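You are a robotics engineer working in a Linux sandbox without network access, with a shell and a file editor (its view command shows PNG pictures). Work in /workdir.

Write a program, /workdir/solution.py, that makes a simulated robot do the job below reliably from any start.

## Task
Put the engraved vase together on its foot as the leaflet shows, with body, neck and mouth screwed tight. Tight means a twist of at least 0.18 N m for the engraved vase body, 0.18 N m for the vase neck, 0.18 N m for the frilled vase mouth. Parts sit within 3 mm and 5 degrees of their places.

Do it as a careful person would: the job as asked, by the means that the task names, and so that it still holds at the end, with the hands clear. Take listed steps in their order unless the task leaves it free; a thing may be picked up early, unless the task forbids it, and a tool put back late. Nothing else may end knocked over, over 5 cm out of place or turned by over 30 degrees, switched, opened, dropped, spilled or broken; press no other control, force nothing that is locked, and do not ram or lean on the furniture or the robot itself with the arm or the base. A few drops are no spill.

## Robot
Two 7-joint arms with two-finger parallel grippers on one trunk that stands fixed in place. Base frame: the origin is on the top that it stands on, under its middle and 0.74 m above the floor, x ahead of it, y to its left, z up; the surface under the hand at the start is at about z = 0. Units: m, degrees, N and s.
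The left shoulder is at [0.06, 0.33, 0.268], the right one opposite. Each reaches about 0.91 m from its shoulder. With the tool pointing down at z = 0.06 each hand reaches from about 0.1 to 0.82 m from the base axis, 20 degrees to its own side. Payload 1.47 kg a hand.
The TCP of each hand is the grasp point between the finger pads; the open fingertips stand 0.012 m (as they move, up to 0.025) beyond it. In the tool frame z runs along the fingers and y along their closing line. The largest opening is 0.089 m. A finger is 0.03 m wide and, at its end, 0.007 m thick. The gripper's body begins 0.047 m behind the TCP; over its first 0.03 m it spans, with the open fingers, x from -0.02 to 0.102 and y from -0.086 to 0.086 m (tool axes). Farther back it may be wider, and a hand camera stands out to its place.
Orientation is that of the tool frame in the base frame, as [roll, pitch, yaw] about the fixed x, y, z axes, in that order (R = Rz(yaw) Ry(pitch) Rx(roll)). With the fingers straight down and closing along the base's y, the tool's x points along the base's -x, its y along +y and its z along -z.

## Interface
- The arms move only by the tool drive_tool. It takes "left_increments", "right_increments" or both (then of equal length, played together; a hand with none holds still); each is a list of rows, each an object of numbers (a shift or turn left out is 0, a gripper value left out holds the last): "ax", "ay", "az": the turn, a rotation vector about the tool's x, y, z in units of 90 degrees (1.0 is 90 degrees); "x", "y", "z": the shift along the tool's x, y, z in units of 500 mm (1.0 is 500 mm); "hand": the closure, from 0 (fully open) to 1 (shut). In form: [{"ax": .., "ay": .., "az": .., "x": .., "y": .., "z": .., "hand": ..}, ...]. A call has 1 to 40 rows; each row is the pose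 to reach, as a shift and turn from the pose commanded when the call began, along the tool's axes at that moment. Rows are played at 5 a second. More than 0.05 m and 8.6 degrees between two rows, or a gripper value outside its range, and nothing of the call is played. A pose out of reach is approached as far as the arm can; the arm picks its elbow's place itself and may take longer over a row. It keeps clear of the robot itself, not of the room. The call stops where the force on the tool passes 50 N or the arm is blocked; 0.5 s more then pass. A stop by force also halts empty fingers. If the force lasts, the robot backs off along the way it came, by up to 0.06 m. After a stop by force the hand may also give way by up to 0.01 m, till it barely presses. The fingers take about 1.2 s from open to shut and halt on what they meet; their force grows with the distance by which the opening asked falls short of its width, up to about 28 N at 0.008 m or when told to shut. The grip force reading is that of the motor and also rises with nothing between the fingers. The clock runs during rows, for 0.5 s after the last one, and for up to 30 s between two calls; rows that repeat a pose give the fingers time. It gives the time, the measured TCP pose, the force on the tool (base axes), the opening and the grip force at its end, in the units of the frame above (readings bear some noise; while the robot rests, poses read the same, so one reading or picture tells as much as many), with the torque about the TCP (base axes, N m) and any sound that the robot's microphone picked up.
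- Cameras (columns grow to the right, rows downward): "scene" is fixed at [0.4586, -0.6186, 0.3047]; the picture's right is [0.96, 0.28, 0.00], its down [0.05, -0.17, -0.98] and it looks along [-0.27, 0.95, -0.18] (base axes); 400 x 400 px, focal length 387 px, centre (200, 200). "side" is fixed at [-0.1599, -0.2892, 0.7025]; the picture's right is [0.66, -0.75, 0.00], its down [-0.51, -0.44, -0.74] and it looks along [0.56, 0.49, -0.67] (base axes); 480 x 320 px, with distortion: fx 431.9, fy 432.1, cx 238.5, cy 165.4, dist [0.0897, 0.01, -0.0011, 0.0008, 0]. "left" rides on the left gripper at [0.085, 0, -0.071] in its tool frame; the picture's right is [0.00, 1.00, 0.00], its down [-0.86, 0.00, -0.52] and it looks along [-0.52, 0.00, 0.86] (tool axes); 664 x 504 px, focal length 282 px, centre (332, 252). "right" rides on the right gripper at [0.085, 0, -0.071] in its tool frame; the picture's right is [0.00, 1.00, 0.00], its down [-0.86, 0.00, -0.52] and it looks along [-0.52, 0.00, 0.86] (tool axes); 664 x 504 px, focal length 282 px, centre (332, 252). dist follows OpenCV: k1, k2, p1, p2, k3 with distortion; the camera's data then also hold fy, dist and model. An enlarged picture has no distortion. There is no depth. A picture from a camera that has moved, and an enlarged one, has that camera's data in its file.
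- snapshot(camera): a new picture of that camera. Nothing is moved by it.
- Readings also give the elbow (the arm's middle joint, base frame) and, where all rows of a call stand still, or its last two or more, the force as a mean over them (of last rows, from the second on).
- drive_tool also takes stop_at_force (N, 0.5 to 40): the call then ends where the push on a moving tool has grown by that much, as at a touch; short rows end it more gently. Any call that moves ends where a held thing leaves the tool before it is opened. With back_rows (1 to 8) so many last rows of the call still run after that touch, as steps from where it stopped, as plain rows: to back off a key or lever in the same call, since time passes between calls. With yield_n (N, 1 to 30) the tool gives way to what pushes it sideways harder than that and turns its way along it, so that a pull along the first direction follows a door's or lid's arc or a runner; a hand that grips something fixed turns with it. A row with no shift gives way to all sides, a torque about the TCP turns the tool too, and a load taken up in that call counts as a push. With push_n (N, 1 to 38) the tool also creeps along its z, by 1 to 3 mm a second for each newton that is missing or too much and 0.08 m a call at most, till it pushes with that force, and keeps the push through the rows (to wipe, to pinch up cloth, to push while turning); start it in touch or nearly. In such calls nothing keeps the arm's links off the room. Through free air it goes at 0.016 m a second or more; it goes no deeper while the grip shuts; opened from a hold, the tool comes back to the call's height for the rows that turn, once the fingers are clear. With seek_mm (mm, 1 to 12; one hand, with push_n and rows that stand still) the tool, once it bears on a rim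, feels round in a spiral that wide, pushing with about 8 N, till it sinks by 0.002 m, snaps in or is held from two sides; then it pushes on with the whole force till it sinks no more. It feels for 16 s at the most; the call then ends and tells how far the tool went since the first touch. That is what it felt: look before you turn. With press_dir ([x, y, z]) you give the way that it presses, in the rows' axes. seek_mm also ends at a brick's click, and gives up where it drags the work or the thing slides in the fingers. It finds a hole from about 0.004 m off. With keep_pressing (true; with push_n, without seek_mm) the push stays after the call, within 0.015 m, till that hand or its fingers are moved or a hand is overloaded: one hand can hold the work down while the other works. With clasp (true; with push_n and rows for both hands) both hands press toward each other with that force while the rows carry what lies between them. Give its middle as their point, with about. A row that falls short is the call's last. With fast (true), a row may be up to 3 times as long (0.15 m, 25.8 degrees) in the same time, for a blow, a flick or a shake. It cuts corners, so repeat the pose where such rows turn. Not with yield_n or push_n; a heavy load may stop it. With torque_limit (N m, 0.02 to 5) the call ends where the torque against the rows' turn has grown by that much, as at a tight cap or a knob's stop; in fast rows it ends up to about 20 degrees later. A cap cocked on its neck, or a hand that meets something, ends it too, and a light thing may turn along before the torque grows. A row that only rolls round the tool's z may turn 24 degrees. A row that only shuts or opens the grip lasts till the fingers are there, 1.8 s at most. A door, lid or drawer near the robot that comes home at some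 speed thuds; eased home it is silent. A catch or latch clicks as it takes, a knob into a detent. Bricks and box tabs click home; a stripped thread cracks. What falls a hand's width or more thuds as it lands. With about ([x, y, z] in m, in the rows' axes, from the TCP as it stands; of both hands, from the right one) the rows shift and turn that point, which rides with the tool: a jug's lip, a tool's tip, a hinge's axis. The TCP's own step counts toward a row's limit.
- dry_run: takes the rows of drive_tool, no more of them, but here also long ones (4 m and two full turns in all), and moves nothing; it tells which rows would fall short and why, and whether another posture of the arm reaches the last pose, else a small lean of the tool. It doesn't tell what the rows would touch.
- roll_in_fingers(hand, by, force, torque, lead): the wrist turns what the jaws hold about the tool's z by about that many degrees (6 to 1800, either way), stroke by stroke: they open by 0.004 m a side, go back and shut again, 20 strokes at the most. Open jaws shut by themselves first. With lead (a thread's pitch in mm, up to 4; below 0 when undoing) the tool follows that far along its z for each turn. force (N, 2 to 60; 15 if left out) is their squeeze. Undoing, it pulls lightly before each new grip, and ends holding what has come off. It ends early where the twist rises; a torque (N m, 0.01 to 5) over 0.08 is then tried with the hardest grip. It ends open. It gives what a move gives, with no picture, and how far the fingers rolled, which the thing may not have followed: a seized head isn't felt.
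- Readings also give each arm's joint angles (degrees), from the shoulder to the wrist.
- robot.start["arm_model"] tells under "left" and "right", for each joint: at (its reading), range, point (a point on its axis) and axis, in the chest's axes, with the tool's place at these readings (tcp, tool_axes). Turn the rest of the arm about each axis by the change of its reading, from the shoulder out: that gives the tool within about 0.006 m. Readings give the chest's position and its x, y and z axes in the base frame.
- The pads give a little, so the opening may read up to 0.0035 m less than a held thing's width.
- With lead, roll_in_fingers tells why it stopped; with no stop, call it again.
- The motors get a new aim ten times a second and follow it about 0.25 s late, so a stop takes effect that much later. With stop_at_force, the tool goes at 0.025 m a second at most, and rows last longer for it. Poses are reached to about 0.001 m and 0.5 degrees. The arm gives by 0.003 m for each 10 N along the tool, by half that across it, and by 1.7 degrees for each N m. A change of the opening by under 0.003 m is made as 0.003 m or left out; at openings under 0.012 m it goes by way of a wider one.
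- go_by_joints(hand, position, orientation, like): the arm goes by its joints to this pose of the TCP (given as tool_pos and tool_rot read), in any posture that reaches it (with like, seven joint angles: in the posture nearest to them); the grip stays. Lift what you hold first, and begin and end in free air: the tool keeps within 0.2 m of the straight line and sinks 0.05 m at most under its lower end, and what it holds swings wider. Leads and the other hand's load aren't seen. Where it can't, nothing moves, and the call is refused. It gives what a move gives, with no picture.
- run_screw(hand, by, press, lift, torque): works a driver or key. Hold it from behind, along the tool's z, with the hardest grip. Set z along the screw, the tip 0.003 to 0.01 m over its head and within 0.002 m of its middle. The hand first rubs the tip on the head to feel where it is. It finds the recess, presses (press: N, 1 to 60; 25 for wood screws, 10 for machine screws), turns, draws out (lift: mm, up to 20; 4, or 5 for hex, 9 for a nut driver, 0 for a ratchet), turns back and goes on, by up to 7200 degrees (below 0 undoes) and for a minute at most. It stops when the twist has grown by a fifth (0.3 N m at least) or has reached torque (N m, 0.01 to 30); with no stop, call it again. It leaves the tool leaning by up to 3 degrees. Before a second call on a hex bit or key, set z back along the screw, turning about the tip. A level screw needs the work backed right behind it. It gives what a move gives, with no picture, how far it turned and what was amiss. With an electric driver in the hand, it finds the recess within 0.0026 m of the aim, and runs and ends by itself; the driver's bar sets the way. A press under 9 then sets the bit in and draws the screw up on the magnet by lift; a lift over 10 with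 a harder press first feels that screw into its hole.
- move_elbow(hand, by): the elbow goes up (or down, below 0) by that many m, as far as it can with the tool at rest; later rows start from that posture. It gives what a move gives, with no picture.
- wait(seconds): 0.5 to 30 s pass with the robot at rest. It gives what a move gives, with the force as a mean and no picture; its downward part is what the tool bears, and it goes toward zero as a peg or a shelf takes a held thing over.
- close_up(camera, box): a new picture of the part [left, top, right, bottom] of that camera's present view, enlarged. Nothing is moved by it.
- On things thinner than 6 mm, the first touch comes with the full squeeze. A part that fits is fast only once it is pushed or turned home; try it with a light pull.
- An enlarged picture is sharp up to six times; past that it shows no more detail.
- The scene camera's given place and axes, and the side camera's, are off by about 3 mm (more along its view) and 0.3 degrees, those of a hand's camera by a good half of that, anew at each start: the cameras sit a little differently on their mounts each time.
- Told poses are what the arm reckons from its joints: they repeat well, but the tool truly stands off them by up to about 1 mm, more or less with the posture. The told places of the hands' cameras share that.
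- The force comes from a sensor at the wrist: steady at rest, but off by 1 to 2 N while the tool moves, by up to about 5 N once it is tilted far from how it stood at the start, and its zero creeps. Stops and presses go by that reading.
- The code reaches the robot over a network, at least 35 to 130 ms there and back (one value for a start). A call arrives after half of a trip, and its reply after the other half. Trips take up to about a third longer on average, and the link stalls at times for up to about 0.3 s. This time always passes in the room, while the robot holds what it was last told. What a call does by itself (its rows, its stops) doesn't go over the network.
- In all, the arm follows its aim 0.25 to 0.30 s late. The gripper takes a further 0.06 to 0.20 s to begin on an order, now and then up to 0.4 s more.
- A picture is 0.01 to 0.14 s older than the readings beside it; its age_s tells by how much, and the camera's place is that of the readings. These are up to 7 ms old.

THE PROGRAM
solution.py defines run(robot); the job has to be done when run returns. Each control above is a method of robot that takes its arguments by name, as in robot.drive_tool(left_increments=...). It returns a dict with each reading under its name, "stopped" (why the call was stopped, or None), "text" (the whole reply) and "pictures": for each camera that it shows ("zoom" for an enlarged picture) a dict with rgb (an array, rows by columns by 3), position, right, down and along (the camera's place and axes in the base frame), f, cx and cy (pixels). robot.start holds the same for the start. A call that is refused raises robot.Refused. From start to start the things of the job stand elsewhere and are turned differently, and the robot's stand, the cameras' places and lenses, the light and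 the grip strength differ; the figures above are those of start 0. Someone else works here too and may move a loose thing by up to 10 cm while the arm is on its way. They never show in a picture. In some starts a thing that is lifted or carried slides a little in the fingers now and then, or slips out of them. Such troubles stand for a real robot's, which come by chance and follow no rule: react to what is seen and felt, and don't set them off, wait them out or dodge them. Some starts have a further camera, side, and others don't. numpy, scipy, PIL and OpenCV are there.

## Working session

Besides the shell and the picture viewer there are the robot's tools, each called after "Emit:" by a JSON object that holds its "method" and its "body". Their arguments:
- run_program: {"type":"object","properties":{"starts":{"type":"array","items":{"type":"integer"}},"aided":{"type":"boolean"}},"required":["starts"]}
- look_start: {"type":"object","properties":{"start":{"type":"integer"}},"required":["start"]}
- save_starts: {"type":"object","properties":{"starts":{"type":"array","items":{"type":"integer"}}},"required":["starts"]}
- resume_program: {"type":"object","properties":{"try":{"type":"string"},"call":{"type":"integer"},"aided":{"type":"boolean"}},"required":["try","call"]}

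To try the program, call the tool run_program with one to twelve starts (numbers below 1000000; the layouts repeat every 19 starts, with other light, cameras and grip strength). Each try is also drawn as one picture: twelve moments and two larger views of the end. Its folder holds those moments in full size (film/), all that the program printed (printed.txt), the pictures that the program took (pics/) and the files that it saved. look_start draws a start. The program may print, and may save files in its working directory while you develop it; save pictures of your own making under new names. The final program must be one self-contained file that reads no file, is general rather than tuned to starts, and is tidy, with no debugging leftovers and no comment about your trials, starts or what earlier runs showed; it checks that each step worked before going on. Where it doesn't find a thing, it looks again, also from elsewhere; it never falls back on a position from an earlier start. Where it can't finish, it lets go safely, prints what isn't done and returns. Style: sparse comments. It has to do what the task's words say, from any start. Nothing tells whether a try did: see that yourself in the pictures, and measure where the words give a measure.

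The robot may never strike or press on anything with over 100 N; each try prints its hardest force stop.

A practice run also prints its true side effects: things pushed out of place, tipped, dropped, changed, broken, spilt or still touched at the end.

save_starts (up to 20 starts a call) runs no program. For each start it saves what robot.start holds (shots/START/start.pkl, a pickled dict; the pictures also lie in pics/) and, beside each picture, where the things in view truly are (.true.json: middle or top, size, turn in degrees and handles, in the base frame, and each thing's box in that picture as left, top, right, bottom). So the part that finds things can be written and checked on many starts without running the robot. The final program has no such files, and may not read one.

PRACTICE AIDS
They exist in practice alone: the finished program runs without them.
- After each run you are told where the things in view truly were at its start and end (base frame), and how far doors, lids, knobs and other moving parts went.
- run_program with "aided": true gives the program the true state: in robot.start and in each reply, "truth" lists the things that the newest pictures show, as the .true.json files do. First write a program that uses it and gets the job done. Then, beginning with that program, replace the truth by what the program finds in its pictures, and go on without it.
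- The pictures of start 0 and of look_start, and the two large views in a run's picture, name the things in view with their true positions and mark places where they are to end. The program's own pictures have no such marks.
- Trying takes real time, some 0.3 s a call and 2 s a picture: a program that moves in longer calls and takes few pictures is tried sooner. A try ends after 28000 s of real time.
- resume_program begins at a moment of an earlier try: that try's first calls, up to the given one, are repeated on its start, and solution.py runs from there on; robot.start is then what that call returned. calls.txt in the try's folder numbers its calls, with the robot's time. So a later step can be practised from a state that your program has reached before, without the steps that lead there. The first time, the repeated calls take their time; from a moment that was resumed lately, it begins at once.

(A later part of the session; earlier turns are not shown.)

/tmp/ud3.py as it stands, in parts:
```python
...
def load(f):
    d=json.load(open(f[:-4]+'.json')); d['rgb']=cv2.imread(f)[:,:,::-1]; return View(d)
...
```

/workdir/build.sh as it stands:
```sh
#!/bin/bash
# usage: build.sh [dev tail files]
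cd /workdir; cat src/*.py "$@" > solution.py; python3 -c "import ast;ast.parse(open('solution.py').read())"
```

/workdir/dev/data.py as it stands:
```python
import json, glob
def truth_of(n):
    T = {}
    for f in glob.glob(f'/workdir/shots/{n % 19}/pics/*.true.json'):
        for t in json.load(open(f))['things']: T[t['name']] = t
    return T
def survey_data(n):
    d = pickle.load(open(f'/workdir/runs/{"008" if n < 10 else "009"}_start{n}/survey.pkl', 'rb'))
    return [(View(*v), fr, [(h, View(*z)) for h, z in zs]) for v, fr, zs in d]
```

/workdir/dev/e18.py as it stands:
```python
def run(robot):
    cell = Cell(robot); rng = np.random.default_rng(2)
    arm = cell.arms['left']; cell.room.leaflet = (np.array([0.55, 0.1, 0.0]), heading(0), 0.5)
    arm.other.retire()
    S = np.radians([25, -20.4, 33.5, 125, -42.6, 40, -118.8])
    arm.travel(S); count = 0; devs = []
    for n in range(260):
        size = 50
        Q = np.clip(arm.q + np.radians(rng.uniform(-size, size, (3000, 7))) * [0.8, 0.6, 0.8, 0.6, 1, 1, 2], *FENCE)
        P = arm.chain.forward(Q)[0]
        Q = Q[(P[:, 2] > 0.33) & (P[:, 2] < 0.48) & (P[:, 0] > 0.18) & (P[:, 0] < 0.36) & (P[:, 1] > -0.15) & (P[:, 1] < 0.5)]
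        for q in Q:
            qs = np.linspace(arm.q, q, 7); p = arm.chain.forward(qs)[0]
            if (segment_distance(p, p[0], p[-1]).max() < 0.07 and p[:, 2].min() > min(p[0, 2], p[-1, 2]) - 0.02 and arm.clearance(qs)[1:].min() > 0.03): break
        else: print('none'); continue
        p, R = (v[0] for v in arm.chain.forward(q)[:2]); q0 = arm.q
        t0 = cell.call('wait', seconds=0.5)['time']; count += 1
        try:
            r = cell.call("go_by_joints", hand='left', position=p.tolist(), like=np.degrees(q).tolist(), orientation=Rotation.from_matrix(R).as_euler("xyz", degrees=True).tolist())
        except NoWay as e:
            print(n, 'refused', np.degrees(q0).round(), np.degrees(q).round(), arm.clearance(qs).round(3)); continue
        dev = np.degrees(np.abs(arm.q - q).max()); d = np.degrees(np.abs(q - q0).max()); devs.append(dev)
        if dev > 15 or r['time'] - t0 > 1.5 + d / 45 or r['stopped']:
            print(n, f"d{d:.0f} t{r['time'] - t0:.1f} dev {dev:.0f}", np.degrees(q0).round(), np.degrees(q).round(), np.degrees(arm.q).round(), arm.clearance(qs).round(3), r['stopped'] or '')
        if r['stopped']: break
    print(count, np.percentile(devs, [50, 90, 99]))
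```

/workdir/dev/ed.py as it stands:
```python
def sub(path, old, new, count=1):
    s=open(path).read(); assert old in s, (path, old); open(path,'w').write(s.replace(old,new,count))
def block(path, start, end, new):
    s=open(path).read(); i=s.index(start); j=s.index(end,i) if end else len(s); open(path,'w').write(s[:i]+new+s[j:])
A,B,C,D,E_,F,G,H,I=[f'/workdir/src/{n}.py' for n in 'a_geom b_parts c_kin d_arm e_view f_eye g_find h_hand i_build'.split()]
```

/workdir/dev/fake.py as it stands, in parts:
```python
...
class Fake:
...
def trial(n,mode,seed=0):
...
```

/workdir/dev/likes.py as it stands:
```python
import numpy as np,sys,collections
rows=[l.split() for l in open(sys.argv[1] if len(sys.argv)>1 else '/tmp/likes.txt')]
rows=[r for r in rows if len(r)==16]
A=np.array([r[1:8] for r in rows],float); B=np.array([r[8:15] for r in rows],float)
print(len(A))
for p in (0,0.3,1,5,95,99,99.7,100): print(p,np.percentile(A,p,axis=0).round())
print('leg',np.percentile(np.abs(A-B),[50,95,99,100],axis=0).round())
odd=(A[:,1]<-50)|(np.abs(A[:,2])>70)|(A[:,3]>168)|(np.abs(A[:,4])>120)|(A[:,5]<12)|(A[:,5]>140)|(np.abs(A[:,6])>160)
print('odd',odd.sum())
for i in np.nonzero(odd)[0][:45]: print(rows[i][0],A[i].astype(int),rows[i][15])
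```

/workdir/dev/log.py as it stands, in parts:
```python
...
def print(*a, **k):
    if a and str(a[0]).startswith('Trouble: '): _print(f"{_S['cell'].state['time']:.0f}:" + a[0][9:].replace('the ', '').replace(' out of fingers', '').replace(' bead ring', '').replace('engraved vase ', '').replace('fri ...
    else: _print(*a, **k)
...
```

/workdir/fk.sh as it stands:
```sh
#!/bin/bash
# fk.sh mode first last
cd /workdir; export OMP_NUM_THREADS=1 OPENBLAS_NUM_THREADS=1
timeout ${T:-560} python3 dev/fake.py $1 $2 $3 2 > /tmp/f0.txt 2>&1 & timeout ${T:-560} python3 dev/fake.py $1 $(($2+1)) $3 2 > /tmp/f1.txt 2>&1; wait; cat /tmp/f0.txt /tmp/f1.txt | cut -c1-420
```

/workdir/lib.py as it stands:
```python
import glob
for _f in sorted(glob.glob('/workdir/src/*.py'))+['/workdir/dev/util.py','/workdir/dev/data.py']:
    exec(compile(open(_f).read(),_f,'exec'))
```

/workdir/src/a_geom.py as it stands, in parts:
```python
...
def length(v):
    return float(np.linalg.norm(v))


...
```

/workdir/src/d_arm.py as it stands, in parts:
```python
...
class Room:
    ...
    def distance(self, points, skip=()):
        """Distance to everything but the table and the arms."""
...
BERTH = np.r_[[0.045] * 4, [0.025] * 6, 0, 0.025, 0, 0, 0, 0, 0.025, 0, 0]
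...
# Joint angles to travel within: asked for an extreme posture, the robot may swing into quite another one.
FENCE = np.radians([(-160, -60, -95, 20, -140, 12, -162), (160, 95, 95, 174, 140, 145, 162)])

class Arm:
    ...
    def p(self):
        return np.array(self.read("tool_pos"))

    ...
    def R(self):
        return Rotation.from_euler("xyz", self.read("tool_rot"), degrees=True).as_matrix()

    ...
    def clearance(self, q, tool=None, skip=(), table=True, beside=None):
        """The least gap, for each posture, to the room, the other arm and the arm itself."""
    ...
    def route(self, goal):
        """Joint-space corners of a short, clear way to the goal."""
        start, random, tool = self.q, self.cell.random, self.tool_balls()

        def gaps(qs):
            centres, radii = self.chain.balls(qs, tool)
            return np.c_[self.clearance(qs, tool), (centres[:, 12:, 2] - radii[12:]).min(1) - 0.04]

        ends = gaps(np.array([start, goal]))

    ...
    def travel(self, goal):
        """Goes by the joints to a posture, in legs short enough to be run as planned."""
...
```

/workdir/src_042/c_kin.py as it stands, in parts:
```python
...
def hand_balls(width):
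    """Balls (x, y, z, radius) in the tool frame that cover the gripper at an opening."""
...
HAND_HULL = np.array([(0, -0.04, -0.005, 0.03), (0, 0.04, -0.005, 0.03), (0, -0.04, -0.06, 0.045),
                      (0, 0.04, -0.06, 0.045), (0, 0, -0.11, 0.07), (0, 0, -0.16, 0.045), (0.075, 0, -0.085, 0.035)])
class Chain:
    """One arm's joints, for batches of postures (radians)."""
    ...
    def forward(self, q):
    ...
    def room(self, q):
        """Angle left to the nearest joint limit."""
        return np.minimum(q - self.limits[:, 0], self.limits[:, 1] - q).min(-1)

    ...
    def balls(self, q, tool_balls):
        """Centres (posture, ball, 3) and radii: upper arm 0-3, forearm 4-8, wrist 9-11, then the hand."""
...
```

Emit:
{"method": "run_program", "body": {"starts": [0], "aided": true}}

```text
start 0: the program ran to its end; ended at 315 s after 215 calls; force stops 0; side effects: none; picture: runs/052_start0/film.png
truly, at the start (base frame, m): vase foot middle [0.256, -0.067, 0.019], turned 98.0 degrees; wide bead ring middle [0.121, 0.248, 0.006], turned 90.0 degrees; vase shoulder middle [0.296, 0.34, 0.013], turned 130.0 degrees; reeded bead ring middle [0.276, 0.194, 0.005], turned 73.0 degrees; small bead ring middle [0.306, 0.016, 0.006], turned 123.0 degrees; engraved vase body middle [0.416, 0.21, 0.025], turned 34.0 degrees; vase neck middle [0.448, 0.091, 0.013], turned -27.0 degrees; frilled vase mouth middle [0.375, 0.458, 0.02], turned 12.0 degrees; leaflet middle [0.657, 0.269, 0.133], turned -95.0 degrees
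truly, at the end (base frame, m): vase foot middle [0.256, -0.067, 0.019], turned 98.0 degrees; wide bead ring middle [0.121, 0.248, 0.006], turned 90.0 degrees; vase shoulder middle [0.296, 0.34, 0.013], turned 130.0 degrees; reeded bead ring middle [0.276, 0.194, 0.005], turned 73.0 degrees; small bead ring middle [0.306, 0.016, 0.006], turned 123.0 degrees; engraved vase body middle [0.416, 0.21, 0.025], turned 34.0 degrees; vase neck middle [0.448, 0.091, 0.013], turned -27.0 degrees; frilled vase mouth middle [0.375, 0.458, 0.02], turned 12.0 degrees
19 refused [-115.  -23.   77.  110.    4.  145.  -37.] [-100.    4.   80.  130.   21.  145.  -99.] [0.034 0.034 0.034 0.034 0.034 0.034 0.034]
33 d35 t2.3 dev 0 [-84.  52.  95.  80. -10. 145. -79.] [-58.  23.  95. 100. -21. 145. -44.] [-58.  23.  95. 100. -21. 145. -44.] [0.034 0.034 0.034 0.034 0.034 0.034 0.034] 
35 d42 t2.5 dev 1 [-59.   4.  94. 106.  23. 144. -34.] [-75.   4.  74. 123. -19. 145. -42.] [-74.   4.  72. 123. -19. 145. -42.] [0.036 0.035 0.035 0.035 0.034 0.034 0.034] 
36 refused [-74.   4.  72. 123. -19. 145. -42.] [ -57.   -7.   95.  136.  -57.  145. -141.] [0.034 0.034 0.034 0.034 0.034 0.034 0.034]
37 d24 t2.1 dev 1 [-74.   4.  72. 123. -19. 145. -42.] [-75.  28.  88. 119.  -7. 145. -20.] [-75.  27.  88. 119.  -7. 145. -21.] [0.034 0.034 0.034 0.034 0.034 0.034 0.034] 
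52 d44 t2.3 dev 48 [-55.  19.  94. 106.  34.  86. 162.] [-50.  46.  66. 120.  32. 129. 162.] [ -7.  24.  18. 116.  34. 146. 133.] [0.091 0.087 0.081 0.075 0.068 0.061 0.053] 
60 refused [ 30.  -2. -41. 127.  21. 145. -31.] [ 19.  -8. -77. 142.  63. 145. -92.] [0.034 0.034 0.034 0.034 0.034 0.034 0.034]
71 refused [115. -39. -94.  96.  27. 135.  86.] [115. -32. -95. 123.  65. 117.  88.] [0.046 0.05  0.053 0.056 0.059 0.062 0.065]
94 refused [-132.  -28.   21.  152.   56.  142.  -99.] [ -97.  -40.   -8.  154.   40.  138. -125.] [0.037 0.038 0.039 0.04  0.041 0.042 0.043]
105 d72 t2.7 dev 27 [-87. -22.  95. 101. -10. 145. -70.] [-53. -15.  93. 122. -55. 145.   2.] [-31.  12.  80. 117. -51. 165.  26.] [0.034 0.034 0.034 0.034 0.034 0.034 0.034] 
none
none
none
none
none
none
none
none
none
none
none
none
none
none
none
none
none
none
none
none
none
none
none
none
none
none
none
none
none
none
none
none
none
none
none
none
none
none
none
none
none
none
none
none
none
none
none
none
none
none
none
none
none
none
none
none
none
none
none
none
none
none
none
none
none
none
none
none
none
none
none
none
none
none
none
none
none
none
none
none
none
none
none
none
none
none
none
none
none
none
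none
none
none
none
none
none
none
none
none
none
none
none
none
none
none
none
none
none
none
none
none
none
none
none
none
none
none
none
none
none
none
none
none
none
none
none
none
none
none
none
none
none
none
none
none
none
none
none
none
none
none
none
none
none
none
none
none
none
none
none
none
none
none
none
106 [ 1.6596  6.5406 27.2065]
```

```bash
cd /workdir; python3 - <<'E'
import sys; sys.path.insert(0,'dev')
from ed import *
sub(D,"FENCE = np.radians([(-160, -60, -95, 20, -140, 12, -162), (160, 95, 95, 174, 140, 145, 162)])","FENCE = np.radians([(-150, -58, -85, 20, -130, 12, -159), (150, 95, 85, 174, 130, 118, 159)])")
sub('dev/e18.py',"else: print('none'); continue","else: arm.travel(S); continue")
sub('dev/e18.py',"if dev > 15 or r['time'] - t0 > 1.5 + d / 45 or","if dev > 15 or r['time'] - t0 > 2.0 + d / 45 or")
E
./build.sh dev/util.py dev/e18.py; echo ok
```

```text
ok
```

Emit:
{"method": "run_program", "body": {"starts": [0], "aided": true}}

```text
start 0: the program ran to its end; ended at 730 s after 523 calls; force stops 0; side effects: none; picture: runs/053_start0/film.png
truly, at the start (base frame, m): vase foot middle [0.256, -0.067, 0.019], turned 98.0 degrees; wide bead ring middle [0.121, 0.248, 0.006], turned 90.0 degrees; vase shoulder middle [0.296, 0.34, 0.013], turned 130.0 degrees; reeded bead ring middle [0.276, 0.194, 0.005], turned 73.0 degrees; small bead ring middle [0.306, 0.016, 0.006], turned 123.0 degrees; engraved vase body middle [0.416, 0.21, 0.025], turned 34.0 degrees; vase neck middle [0.448, 0.091, 0.013], turned -27.0 degrees; frilled vase mouth middle [0.375, 0.458, 0.02], turned 12.0 degrees; leaflet middle [0.657, 0.269, 0.133], turned -95.0 degrees
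truly, at the end (base frame, m): vase foot middle [0.256, -0.067, 0.019], turned 98.0 degrees; wide bead ring middle [0.121, 0.248, 0.006], turned 90.0 degrees; vase shoulder middle [0.296, 0.34, 0.013], turned 130.0 degrees; reeded bead ring middle [0.276, 0.194, 0.005], turned 73.0 degrees; small bead ring middle [0.306, 0.016, 0.006], turned 123.0 degrees; engraved vase body middle [0.416, 0.21, 0.025], turned 34.0 degrees; vase neck middle [0.448, 0.091, 0.013], turned -27.0 degrees; frilled vase mouth middle [0.375, 0.458, 0.02], turned 12.0 degrees
. -39. -38. 157.  62. 118. 159.] [-15. -44. -68. 174.  92.  97. 159.] [0.065 0.068 0.072 0.075 0.078 0.068 0.051]
66 refused [ 26. -45. -32. 169.  79. 102.  94.] [ 55. -16. -47. 174. 109. 118. 104.] [0.08  0.078 0.074 0.067 0.061 0.055 0.049]
67 refused [ 26. -46. -32. 169.  79. 102.  94.] [ 16. -21. -24. 174. 111. 118.  10.] [0.08  0.078 0.075 0.069 0.063 0.058 0.052]
83 d29 t1.9 dev 48 [ -2. -58. -48. 150.  27.  97. -52.] [ 21. -58. -76. 143.  41. 118. -23.] [-24. -10. -42. 137.  41. 151. -63.] [0.084 0.081 0.078 0.075 0.072 0.068 0.065] 
87 refused [-10. -43. -46. 174.  91.  94. -40.] [-49. -20. -30. 174. 107. 118. -47.] [0.055 0.055 0.054 0.054 0.053 0.052 0.051]
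94 refused [  64.  -56.  -75.  124.   25.  117. -157.] [  78.  -58.  -85.  145.   40.  118. -159.] [0.065 0.065 0.065 0.065 0.065 0.065 0.065]
96 d31 t2.0 dev 42 [  60.  -57.  -66.  126.   27.  119. -116.] [  91.  -58.  -85.  115.   40.  118. -138.] [ 111.  -16. -125.  109.   52.  148. -168.] [0.064 0.064 0.064 0.064 0.064 0.065 0.065] 
102 refused [  73.    2.  -58.  122.   62.  118. -159.] [  37.  -14.  -25.  148.   95.  118. -159.] [0.064 0.064 0.064 0.065 0.065 0.065 0.065]
129 refused [ 16. -30.  14. 148. -70. 111. -55.] [ 41. -17.   6. 174. -93. 118. -44.] [0.072 0.071 0.07  0.068 0.067 0.066 0.051]
130 refused [ 16. -30.  14. 148. -70. 111. -55.] [  47.  -26.   36.  172. -106.  106. -107.] [0.072 0.072 0.073 0.074 0.074 0.075 0.065]
145 refused [ 63. -58.  18. 159. -68. 106.  29.] [ 44. -58.  16. 174. -80. 118.  13.] [0.076 0.075 0.073 0.071 0.069 0.067 0.062]
147 refused [ 25. -45.  17. 144. -59.  91. 111.] [  0. -31.  49. 163. -92. 115. 159.] [0.088 0.085 0.082 0.079 0.075 0.072 0.068]
165 refused [101. -15. -84. 124.  54. 119. 107.] [ 87. -43. -85. 149.  67.  95.  69.] [0.064 0.068 0.072 0.075 0.079 0.082 0.085]
178 refused [132.   8. -56. 114. -66. 119. -90.] [ 124.   22.  -52.  123.  -67.  118. -159.] [0.058 0.057 0.059 0.061 0.061 0.064 0.065]
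200 d55 t1.6 dev 25 [  25.  -18.  -85.  130.   49.  116. -156.] [  18.  -46.  -81.  124.   46.  118. -101.] [  16.  -21.  -89.  121.   53.  136. -116.] [0.067 0.067 0.066 0.066 0.065 0.065 0.065] 
214 refused [  44.  -43.  -67.  146.   35.  106. -142.] [  18.  -56.  -71.  174.   66.  118. -154.] [0.076 0.072 0.063 0.06  0.061 0.067 0.052]
226 d52 t1.7 dev 18 [ 73. -47. -46.  96. -15. 118. -72.] [ 65. -58. -69. 107.  22. 118. -20.] [ 58. -40. -74. 105.  30. 126. -35.] [0.065 0.065 0.065 0.065 0.065 0.065 0.065] 
260 [ 1.2758  5.3637 34.6089]
```

```bash
cd /workdir; cat > dev/e18b.py <<'E'
import sys,re; sys.path.insert(0,'/workdir')
from lib import *
s=pickle.load(open('shots/0/start.pkl','rb')); ch=Chain(s['arm_model']['left'],np.array(s['chest position']))
for run in ('051','052','053'):
  for l in open(f'runs/{run}_start0/printed.txt'):
    v=re.findall(r'\[([^\]]*)\]',l)
    if len(v)<2 or l.startswith('S'): continue
    m=re.search(r'dev (\d+)',l)
    if m and int(m.group(1))<15: continue
    q=np.array(v[1].split(),float); p,R,pts,ax=(x[0] for x in ch.forward(np.radians(q)))
    print(run,'ref' if 'refused' in l else 'dev'+m.group(1),q.astype(int),'tcp',p.round(2),'z',R[:,2].round(2),'elb',pts[3].round(2),'wr',pts[4].round(2),'w-s %.2f'%length(pts[4]-pts[1]))
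E
python3 dev/e18b.py
```

```text
051 dev214 [115 -73 -89 147 -82 -34 -70] tcp [0.38 0.04 0.44] z [ 0.13 -0.93  0.35] elb [0.23 0.56 0.35] wr [0.35 0.24 0.29] w-s 0.31
051 dev181 [  16  -74   18  159 -103   -1  171] tcp [0.3  0.08 0.47] z [ 0.92 -0.39  0.06] elb [-0.2   0.39  0.4 ] wr [0.1  0.24 0.49] w-s 0.25
052 ref [-100    4   80  130   21  145  -99] tcp [0.2  0.31 0.36] z [-0.84 -0.52  0.14] elb [0.11 0.37 0.56] wr [0.4  0.46 0.4 ] w-s 0.39
052 ref [ -57   -7   95  136  -57  145 -141] tcp [0.28 0.35 0.42] z [-0.36  0.83  0.44] elb [0.08 0.27 0.56] wr [0.33 0.11 0.36] w-s 0.36
052 dev48 [-50  46  66 120  32 129 162] tcp [0.25 0.19 0.33] z [-0.93 -0.12  0.35] elb [0.24 0.47 0.46] wr [0.49 0.29 0.29] w-s 0.43
052 ref [ 19  -8 -77 142  63 145 -92] tcp [0.28 0.37 0.44] z [-0.01 -0.85  0.53] elb [0.05 0.39 0.56] wr [0.22 0.61 0.35] w-s 0.33
052 ref [115 -32 -95 123  65 117  88] tcp [0.29 0.09 0.47] z [-0.79 -0.47  0.4 ] elb [0.17 0.45 0.51] wr [0.46 0.28 0.4 ] w-s 0.42
052 ref [ -97  -40   -8  154   40  138 -125] tcp [0.19 0.37 0.37] z [ 0.63 -0.76 -0.12] elb [0.07 0.18 0.53] wr [-0.    0.52  0.46] w-s 0.27
052 dev27 [-53 -15  93 122 -55 145   2] tcp [0.28 0.3  0.47] z [-0.4   0.87  0.28] elb [0.05 0.24 0.55] wr [0.33 0.05 0.43] w-s 0.42
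053 ref [  18  -29   71  174 -115   97 -109] tcp [0.29 0.06 0.35] z [ 0.71 -0.33  0.62] elb [-0.08  0.32  0.53] wr [0.07 0.16 0.26] w-s 0.17
053 ref [ 17 -16  74 174 -79 118 -68] tcp [0.3  0.22 0.35] z [0.72 0.25 0.64] elb [-0.02  0.3   0.55] wr [0.07 0.16 0.24] w-s 0.17
053 ref [  14  -16   73  167 -108  118  -67] tcp [0.29 0.08 0.39] z [ 0.68 -0.07  0.73] elb [-0.02  0.3   0.55] wr [0.07 0.12 0.26] w-s 0.21
053 dev27 [ 18 -58  59 174 -50  93  -5] tcp [0.27 0.36 0.35] z [0.47 0.84 0.27] elb [-0.18  0.36  0.45] wr [0.09 0.17 0.32] w-s 0.17
053 ref [ 46 -58  65 174 -82  68   4] tcp [0.23 0.07 0.37] z [ 0.86 -0.21  0.47] elb [-0.14  0.47  0.44] wr [0.   0.18 0.31] w-s 0.17
053 ref [ -1 -58  49 174 -63 110 -56] tcp [0.2  0.45 0.42] z [-0.09  0.9   0.44] elb [-0.17  0.29  0.45] wr [0.15 0.21 0.34] w-s 0.17
053 ref [  91  -31    8  174 -123  118   59] tcp [0.22 0.06 0.46] z [ 0.67 -0.2   0.72] elb [0.05 0.44 0.55] wr [0.03 0.17 0.32] w-s 0.17
053 dev36 [ 25 -58  63 166 -58  82  73] tcp [0.29 0.21 0.38] z [0.8  0.52 0.31] elb [-0.17  0.39  0.44] wr [0.04 0.13 0.34] w-s 0.21
053 dev32 [ 54 -56  39 174 -68 103 159] tcp [0.27 0.27 0.4 ] z [0.76 0.56 0.33] elb [-0.1   0.49  0.47] wr [0.04 0.18 0.35] w-s 0.17
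053 dev31 [  22  -52   65  174 -115   75 -145] tcp [0.29 0.06 0.4 ] z [ 0.71 -0.31  0.64] elb [-0.16  0.37  0.47] wr [0.07 0.16 0.3 ] w-s 0.17
053 ref [  19  -23   58  174 -111  118  -97] tcp [0.32 0.15 0.42] z [0.62 0.01 0.79] elb [-0.04  0.32  0.55] wr [0.11 0.17 0.27] w-s 0.17
053 ref [-15 -44 -68 174  92  97 159] tcp [0.31 0.47 0.42] z [ 0.65 -0.19  0.73] elb [-0.14  0.33  0.49] wr [0.09 0.5  0.28] w-s 0.17
053 ref [ 55 -16 -47 174 109 118 104] tcp [0.26 0.07 0.38] z [ 0.02 -0.72  0.69] elb [0.06 0.39 0.56] wr [0.23 0.3  0.26] w-s 0.17
053 ref [ 16 -21 -24 174 111 118  10] tcp [0.31 0.14 0.4 ] z [ 0.17 -0.72  0.67] elb [0.01 0.37 0.56] wr [0.23 0.35 0.29] w-s 0.17
053 dev48 [ 21 -58 -76 143  41 118 -23] tcp [0.2  0.38 0.43] z [-0.13 -0.95  0.3 ] elb [-0.15  0.46  0.43] wr [0.16 0.63 0.37] w-s 0.33
053 ref [-49 -20 -30 174 107 118 -47] tcp [0.33 0.49 0.39] z [ 0.73 -0.11  0.67] elb [0.   0.3  0.56] wr [0.09 0.5  0.28] w-s 0.17
053 ref [  78  -58  -85  145   40  118 -159] tcp [0.19 0.25 0.41] z [-0.8  -0.44  0.42] elb [0.06 0.58 0.43] wr [0.36 0.43 0.32] w-s 0.32
053 dev42 [  91  -58  -85  115   40  118 -138] tcp [0.31 0.28 0.46] z [-0.77 -0.61  0.21] elb [0.12 0.58 0.43] wr [0.46 0.49 0.41] w-s 0.45
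053 ref [  37  -14  -25  148   95  118 -159] tcp [0.27 0.04 0.45] z [-0.45 -0.75  0.48] elb [0.05 0.36 0.56] wr [0.34 0.28 0.38] w-s 0.30
053 ref [ 41 -17   6 174 -93 118 -44] tcp [0.35 0.38 0.34] z [0.54 0.7  0.48] elb [0.03 0.35 0.56] wr [0.18 0.21 0.28] w-s 0.17
053 ref [  47  -26   36  172 -106  106 -107] tcp [0.32 0.13 0.39] z [0.8  0.04 0.6 ] elb [-0.02  0.38  0.55] wr [0.08 0.15 0.3 ] w-s 0.18
053 ref [ 44 -58  16 174 -80 118  13] tcp [0.27 0.42 0.42] z [0.36 0.89 0.28] elb [-0.11  0.47  0.47] wr [0.11 0.22 0.38] w-s 0.17
053 ref [  0 -31  49 163 -92 115 159] tcp [0.34 0.33 0.46] z [0.32 0.66 0.67] elb [-0.06  0.29  0.54] wr [0.19 0.16 0.33] w-s 0.23
053 ref [ 87 -43 -85 149  67  95  69] tcp [0.29 0.12 0.4 ] z [-0.42 -0.75  0.51] elb [0.1  0.53 0.49] wr [0.35 0.35 0.31] w-s 0.30
053 ref [ 124   22  -52  123  -67  118 -159] tcp [0.35 0.09 0.38] z [0.56 0.75 0.34] elb [0.02 0.19 0.53] wr [ 0.15 -0.07  0.34] w-s 0.42
053 dev25 [  18  -46  -81  124   46  118 -101] tcp [0.24 0.49 0.46] z [ 0.25 -0.95  0.2 ] elb [-0.12  0.44  0.48] wr [0.1  0.71 0.43] w-s 0.41
053 ref [  18  -56  -71  174   66  118 -154] tcp [0.18 0.27 0.46] z [-0.2  -0.61  0.76] elb [-0.15  0.45  0.45] wr [0.17 0.46 0.29] w-s 0.17
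053 dev18 [ 65 -58 -69 107  22 118 -20] tcp [0.3  0.38 0.46] z [-0.44 -0.85 -0.29] elb [0.   0.57 0.44] wr [0.34 0.62 0.53] w-s 0.48
```

```bash
cd /workdir
python3 - <<'E'
import sys; sys.path.insert(0,'dev')
from ed import *
sub(D,"""            return np.c_[self.clearance(qs, tool), (centres[:, 12:, 2] - radii[12:]).min(1) - 0.04]
""","""            height, upward = (centres[:, 12:, 2] - radii[12:]).min(1), self.chain.forward(qs)[1][:, 2, 2]
            return np.c_[self.clearance(qs, tool), height - 0.04, 0.035 - 0.1 * upward]
""")
sub(D,'''"""Joint-space corners of a short, clear way to the goal."""''','''"""Joint-space corners of a short, clear way to the goal, on which the tool does not point up."""''')
E
./build.sh; rm -f /tmp/likes.txt; ./fk.sh n 0 19 | cut -c1-170; python3 dev/likes.py | head -9
```

```text
0 0 16s moves 73 65 ['wide', 'body', 'neck', 'neck'] OK 1 
2 0 11s moves 67 73 ['body', 'neck'] OK 1 
4 0 20s moves 68 75 ['body', 'neck', 'neck'] OK 1 
6 0 24s moves 95 89 ['body', 'neck', 'neck', 'mouth'] OK 1 
8 0 29s moves 97 89 ['body', 'neck', 'neck'] OK 1 ['screw_home/take_hold:gap -0.002', 'screw_home:gap -0.002', 'back_out:gap -0.002']
10 0 23s moves 86 76 ['foot', 'body', 'neck', 'mouth'] OK 1 
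12 0 19s moves 88 89 ['body', 'neck', 'neck'] OK 1 
14 0 13s moves 63 73 ['body', 'neck'] OK 1 
16 0 24s moves 90 93 ['foot', 'body', 'neck', 'neck', 'mouth'] OK 1 
18 0 15s moves 70 72 ['body', 'reeded', 'neck'] OK 1 
1 0 27s moves 88 92 ['body', 'neck'] OK 1 
3 0 41s moves 97 85 ['body', 'body', 'neck', 'neck'] OK 1 
5 0 17s moves 87 80 ['foot', 'body', 'neck'] OK 1 
7 0 29s moves 83 88 ['foot', 'body', 'neck'] OK 1 
9 0 13s moves 65 67 ['body', 'neck'] OK 1 
11 0 37s moves 102 98 ['foot', 'body', 'reeded', 'neck', 'neck'] OK 1 
13 0 20s moves 108 97 ['foot', 'body', 'neck', 'neck'] OK 1 
15 0 28s moves 87 85 ['foot', 'body', 'shoulder', 'neck', 'mouth'] OK 1 
17 0 11s moves 70 67 ['body', 'neck'] OK 1 
1584
0 [ -96.  -54.  -62.   35.  -90.   26. -159.]
0.3 [ -80.  -43.  -42.   64.  -74.   33. -153.]
1 [ -72.  -36.  -32.   77.  -38.   39. -151.]
5 [ -60.  -26.   -8.   92.  -13.   42. -142.]
95 [ 73.  41.  35. 147.  37.  92. 120.]
99 [ 96.  52.  53. 161.  59. 102. 149.]
99.7 [106.  57.  55. 169.  99. 107. 154.]
100 [128.  66.  85. 173. 105. 118. 159.]
```

```bash
cd /workdir; ./fk.sh d 0 19 | cut -c1-260
```

```text
0 0 15s moves 74 68 ['wide', 'body', 'neck', 'neck'] vase neck@[0.48 0.1 ]/99.9|OK 2 
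2 0 12s moves 67 72 ['body', 'neck', 'neck'] vase neck@[ 0.47 -0.15]/99.9|OK 2 
4 0 24s moves 69 79 ['body', 'neck', 'neck'] engraved vase body@[0.4 0.3]/84.7|OK 2 
6 0 22s moves 99 90 ['body', 'shoulder', 'neck', 'neck', 'mouth'] vase shoulder@[0.26 0.04]/180|OK 2 
8 0 47s moves 89 88 ['body', 'neck', 'neck'] engraved vase body@[0.22 0.51]/84.7|OK 2 
10 0 24s moves 86 76 ['foot', 'body', 'neck', 'mouth'] engraved vase body@[0.47 0.49]/84.7|OK 2 
12 0 16s moves 88 91 ['body', 'neck', 'neck'] engraved vase body@[0.44 0.49]/84.7|OK 2 
14 0 17s moves 76 83 ['body', 'neck', 'mouth'] frilled vase mouth@[ 0.37 -0.1 ]/66.9|OK 2 
16 0 26s moves 102 90 ['foot', 'body', 'shoulder', 'neck', 'neck', 'mouth'] vase shoulder@[0.46 0.05]/180|OK 2 
18 0 13s moves 64 61 ['body', 'reeded', 'neck'] vase neck@[ 0.37 -0.03]/99.9|OK 2 
1 0 33s moves 104 101 ['body', 'shoulder', 'neck'] vase shoulder@[ 0.43 -0.  ]/180|OK 2 
3 0 34s moves 85 78 ['body', 'body', 'neck'] vase neck@[ 0.37 -0.04]/99.9|OK 2 
5 0 22s moves 104 94 ['foot', 'body', 'body', 'neck'] engraved vase body@[0.21 0.3 ]/84.7|OK 2 
7 0 50s moves 87 92 ['foot', 'body', 'neck'] vase neck@[ 0.28 -0.16]/99.9|OK 2 
9 0 14s moves 78 80 ['body', 'shoulder', 'neck'] vase shoulder@[ 0.38 -0.02]/180|OK 2 
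11 0 23s moves 117 110 ['foot', 'body', 'reeded', 'neck', 'neck', 'mouth'] frilled vase mouth@[0.37 0.16]/66.9|OK 2 
13 0 26s moves 87 84 ['foot', 'body', 'neck', 'neck'] vase neck@[0.4  0.02]/99.9|OK 2 
15 0 41s moves 98 97 ['foot', 'body', 'shoulder', 'neck', 'neck', 'mouth'] vase neck@[0.15 0.15]/99.9|OK 2 
17 0 13s moves 71 75 ['body', 'body', 'neck'] engraved vase body@[0.21 0.23]/84.7|OK 2 
```

```bash
cd /workdir; ./fk.sh m 0 19 | cut -c1-260
```

```text
0 0 16s moves 80 71 ['wide', 'body', 'neck', 'neck'] small bead ring@[0.29 0.11]/None|OK 2 
2 0 15s moves 78 81 ['body', 'neck', 'small'] small bead ring@[0.09 0.02]/None|OK 2 
4 0 23s moves 60 75 ['body', 'neck', 'neck'] vase neck@[0.23 0.04]/None|OK 2 
6 0 23s moves 98 91 ['body', 'neck', 'neck', 'mouth'] vase shoulder@[0.31 0.04]/None|OK 2 
8 0 64s moves 93 81 ['body', 'neck', 'neck'] vase neck@[0.21 0.  ]/None|OK 2 
10 0 19s moves 86 85 ['foot', 'body', 'neck', 'mouth'] small bead ring@[0.29 0.11]/None|OK 2 
12 0 17s moves 88 88 ['body', 'neck', 'neck'] reeded bead ring@[0.46 0.16]/None|OK 2 
14 0 14s moves 63 73 ['body', 'neck'] wide bead ring@[ 0.23 -0.06]/None|OK 2 
16 0 26s moves 90 93 ['foot', 'body', 'neck', 'neck', 'mouth'] reeded bead ring@[0.4 0.5]/None|OK 2 
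18 0 17s moves 71 73 ['body', 'reeded', 'neck'] frilled vase mouth@[0.44 0.42]/None|OK 2 
1 0 31s moves 100 95 ['body', 'neck'] vase shoulder@[ 0.44 -0.02]/None|OK 2 
3 0 39s moves 97 84 ['body', 'body', 'neck', 'neck'] small bead ring@[0.24 0.21]/None|OK 2 
5 0 16s moves 78 71 ['foot', 'body', 'neck'] vase neck@[ 0.34 -0.26]/None|OK 2 
7 0 29s moves 86 89 ['foot', 'body', 'neck'] frilled vase mouth@[0.46 0.23]/None|OK 2 
9 0 14s moves 65 68 ['body', 'neck'] vase shoulder@[ 0.33 -0.06]/None|OK 2 
11 0 27s moves 104 102 ['foot', 'body', 'reeded', 'neck', 'neck'] wide bead ring@[ 0.33 -0.15]/None|OK 2 
13 0 21s moves 108 97 ['foot', 'body', 'neck', 'neck'] frilled vase mouth@[0.42 0.33]/None|OK 2 
15 0 32s moves 86 87 ['foot', 'body', 'shoulder', 'neck', 'mouth'] frilled vase mouth@[0.18 0.49]/None|OK 2 
17 0 15s moves 77 65 ['body', 'neck'] vase neck@[ 0.33 -0.23]/None|OK 2 
```

```bash
cd /workdir
cat > dev/gap8.py <<'E'
import sys; sys.path.insert(0,'/workdir/dev'); sys.argv=sys.argv[:1]
import fake; from fake import *
_n=Fake.note; seen=[]
def note(s,t):
    _n(s,t)
    if t.startswith('gap') and len(seen)<2:
        seen.append(t)
        a,b=s.cell.arms.values()
        for x,y in ((a,b),(b,a)):
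            c,r=x.chain.balls(x.q,hand_balls(x.width)); d,rr=y.chain.balls(y.q,HAND_HULL)
            g=np.linalg.norm(c[0][:,None]-d[0],axis=-1)-r[:,None]-rr; i,j=np.unravel_index((g-BERTH).argmin(),g.shape)
            print(t,x.name,np.degrees(x.q).round(),x.p.round(3),'ball',i,j,'true gap',g[i,j].round(3),'room',(s.cell.room.distance(c[0],list(s.cell.room.poses))-r).min().round(3))
Fake.note=note
trial(8,'n')
E
OMP_NUM_THREADS=1 python3 dev/gap8.py 2>&1 | cut -c1-220; cat dev/cover.py | head -60
```

```text
gap -0.002 left [ 48.  17.  -0.  88.   0.  75. 130.] [ 0.441 -0.083  0.272] ball 7 4 true gap 0.04 room 0.091
gap -0.002 right [ 66.  41.   0. 115. -70.  97. 157.] [ 0.434 -0.076  0.098] ball 4 7 true gap 0.04 room 0.065
gap -0.002 left [ 48.  18.  -0.  96.   0.  65. 130.] [ 0.441 -0.083  0.21 ] ball 7 4 true gap 0.023 room 0.091
gap -0.002 right [ 66.  41.   0. 115. -70.  97. 157.] [ 0.434 -0.076  0.098] ball 4 7 true gap 0.023 room 0.065
8 0 31s moves 97 89 ['body', 'neck', 'neck'] OK 1 ['screw_home/take_hold:gap -0.002', 'screw_home:gap -0.002', 'back_out:gap -0.002']
"""Where can a fallen part be taken? usage: cover.py seed n"""
import sys,time; sys.path.insert(0,'/workdir')
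from lib import *
class R0:
    def __init__(s,n): s.start=pickle.load(open(f'/workdir/shots/{n}/start.pkl','rb'))
def guard_ok(arm,grip,pose,way):
    p,R=grip.tool(pose,way[1][1]); b=hand_balls(grip.opening); c=p+b[:,:3]@R.T
    return all((segment_distance(c,a.base,a.base+.25*UP)-0.068-b[:,3]).min()>0 for a in arm.cell.arms.values())
def can(cell,part,grips):
    pose=cell.room.poses[part]
    return any(True for g in grips if g for arm in cell.arms.values() for w in takes(arm,pose,[g]))
rng=np.random.default_rng(int(sys.argv[1])); out=[]
KINDS=[(MOUTH,66.9),(MOUTH,180),(MOUTH,0),(SHOULDER,0),(SHOULDER,180),(NECK,99.9),(BODY,84.7),(REEDED,0)]
t0=time.time()
while time.time()-t0<float(sys.argv[2]):
    n=int(rng.integers(19)); cell=Cell(R0(n)); load_truth(cell,truth_of(n).values()); room=cell.room
    site=room.poses[FOOT].p
    if min(length(site-a.base) for a in cell.arms.values())<.29 or site[0]<.19: continue
    k=int(rng.integers(len(KINDS))); part,tilt=KINDS[k]
    src=room.poses[part].p; 
    for p in PARTS[1:PARTS.index(part)+1]: room.poses.pop(p)
    room.built_up_to(BEFORE[part])
    c=src+(site-src)*rng.random()+rng.normal(0,.12,3); pose=part.at_rest(c,tilt,rng.uniform(0,360)); b=part.balls(pose)[:,:3]
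    if b[:,0].max()>.735 or b[:,0].min()<-.06 or room.leaflet_distance(b).min()<.003 or min(np.linalg.norm((b-a.base)[:,:2],axis=1).min() for a in cell.arms.values())<.068: continue
    if np.linalg.norm(b[:,:2],axis=1).min()<.06 or min(q.distance(b,at).min() for q,at in room.poses.items())<.004: continue
    room.poses[part]=pose
    if c[0]>.5: room.note_bare((room.BACK[...,1]<.6)&(room.BACK[...,1]>-.33))
    def able():
        pose=room.poses[part]
        if tilt>170: r=1*can(cell,part,[Grip.from_below(part)])
        else: r=1*can(cell,part,slanted_grips(part,pose)+[Grip.from_above(part)]*(tilt==0))
        if not r and 10<tilt<170: r=2*can(cell,part,[Grip.slanted(part,pose,tilt+a,s,False) for a in (0,-25,25) for s in (1,-1)])
        return r
    r=able(); tn=0
    for i in range(4):
        if r: break
        t1=time.time(); opts=strokes(cell,part); arm,ways=by_cost({arm:pushes(arm,part,opts) for arm in cell.arms.values()})[0]; tn=max(tn,time.time()-t1)
        if not ways: r=-i; break
        st=opts[ways[0][1]][2]; room.poses[part]=Pose(room.poses[part].p+st-0.005*unit(st),pose.axis)
        r=(3+i)*bool(able())
    else: r=r or -4
    gaps=(room.leaflet_distance(b).min(),min(np.linalg.norm((b-a.base)[:,:2],axis=1).min() for a in cell.arms.values())-.064,room.vase.distance(b,room.poses[room.vase]).min(),min([q.distance(b,at).min() for q,at in room.poses.items() if q not in(part,room.vase)]+[1]),np.linalg.norm(b[:,:2],axis=1).min()-.058)
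    out.append((k,r,c[0],c[1],*gaps,n,bearing(pose.axis),tn))
np.save(f'/tmp/cover{sys.argv[1]}.npy',out)
```

```bash
cd /workdir; export OMP_NUM_THREADS=1 OPENBLAS_NUM_THREADS=1; cat dev/cover_show.py; rm -f /tmp/cover*.npy; timeout 560 python3 dev/cover.py 1 480 & timeout 560 python3 dev/cover.py 2 480; wait; python3 dev/cover_show.py 2>&1 | cut -c1-200 | head -50
```

```text
import numpy as np,sys
o=np.vstack([np.load(f'/tmp/cover{i}.npy') for i in sys.argv[1:]])
N='mouth-lying mouth-180 mouth-0 shoulder-0 shoulder-180 neck body ring'.split()
for k,n in enumerate(N):
    a=o[o[:,0]==k]; bad=a[a[:,1]<=0]
    why=[('wall' if r[2]>.56 and r[4]>.04 else ['leaflet','base','vase','part','stand'][int(np.argmin(r[4:9]))] if r[4:9].min()<.09 else 'other') for r in bad]
    print(n,len(a),dict(zip(*[x.astype(int).tolist() for x in np.unique(a[:,1],return_counts=True)])),'t',a[:,-1].max().round(1),'fail',len(bad),{w:why.count(w) for w in set(why)})
Traceback (most recent call last):
  File "/workdir/dev/cover_show.py", line 2, in <module>
    o=np.vstack([np.load(f'/tmp/cover{i}.npy') for i in sys.argv[1:]])
ValueError: need at least one array to concatenate
```

```bash
cd /workdir; ls /tmp/cover*; python3 dev/cover_show.py 1 2 2>&1 | cut -c1-220
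```

```text
/tmp/cover1.npy
/tmp/cover2.npy
mouth-lying 218 {-4: 1, -1: 1, 1: 167, 2: 24, 3: 18, 4: 5, 5: 2} t 10.3 fail 2 {'stand': 1, 'leaflet': 1}
mouth-180 212 {-4: 1, -1: 1, 1: 178, 3: 28, 4: 4} t 15.6 fail 2 {'vase': 1, 'base': 1}
mouth-0 215 {1: 214, 3: 1} t 1.8 fail 0 {}
shoulder-0 166 {-4: 1, 0: 1, 1: 163, 4: 1} t 2.2 fail 2 {'vase': 1, 'wall': 1}
shoulder-180 171 {0: 3, 1: 139, 3: 20, 4: 8, 5: 1} t 20.9 fail 3 {'vase': 1, 'wall': 2}
neck 201 {-2: 2, 1: 104, 2: 84, 3: 7, 4: 2, 5: 2} t 6.9 fail 2 {'stand': 1, 'vase': 1}
body 154 {0: 1, 1: 124, 2: 10, 3: 19} t 8.4 fail 1 {'wall': 1}
ring 184 {0: 1, 1: 182, 3: 1} t 1.9 fail 1 {'vase': 1}
```

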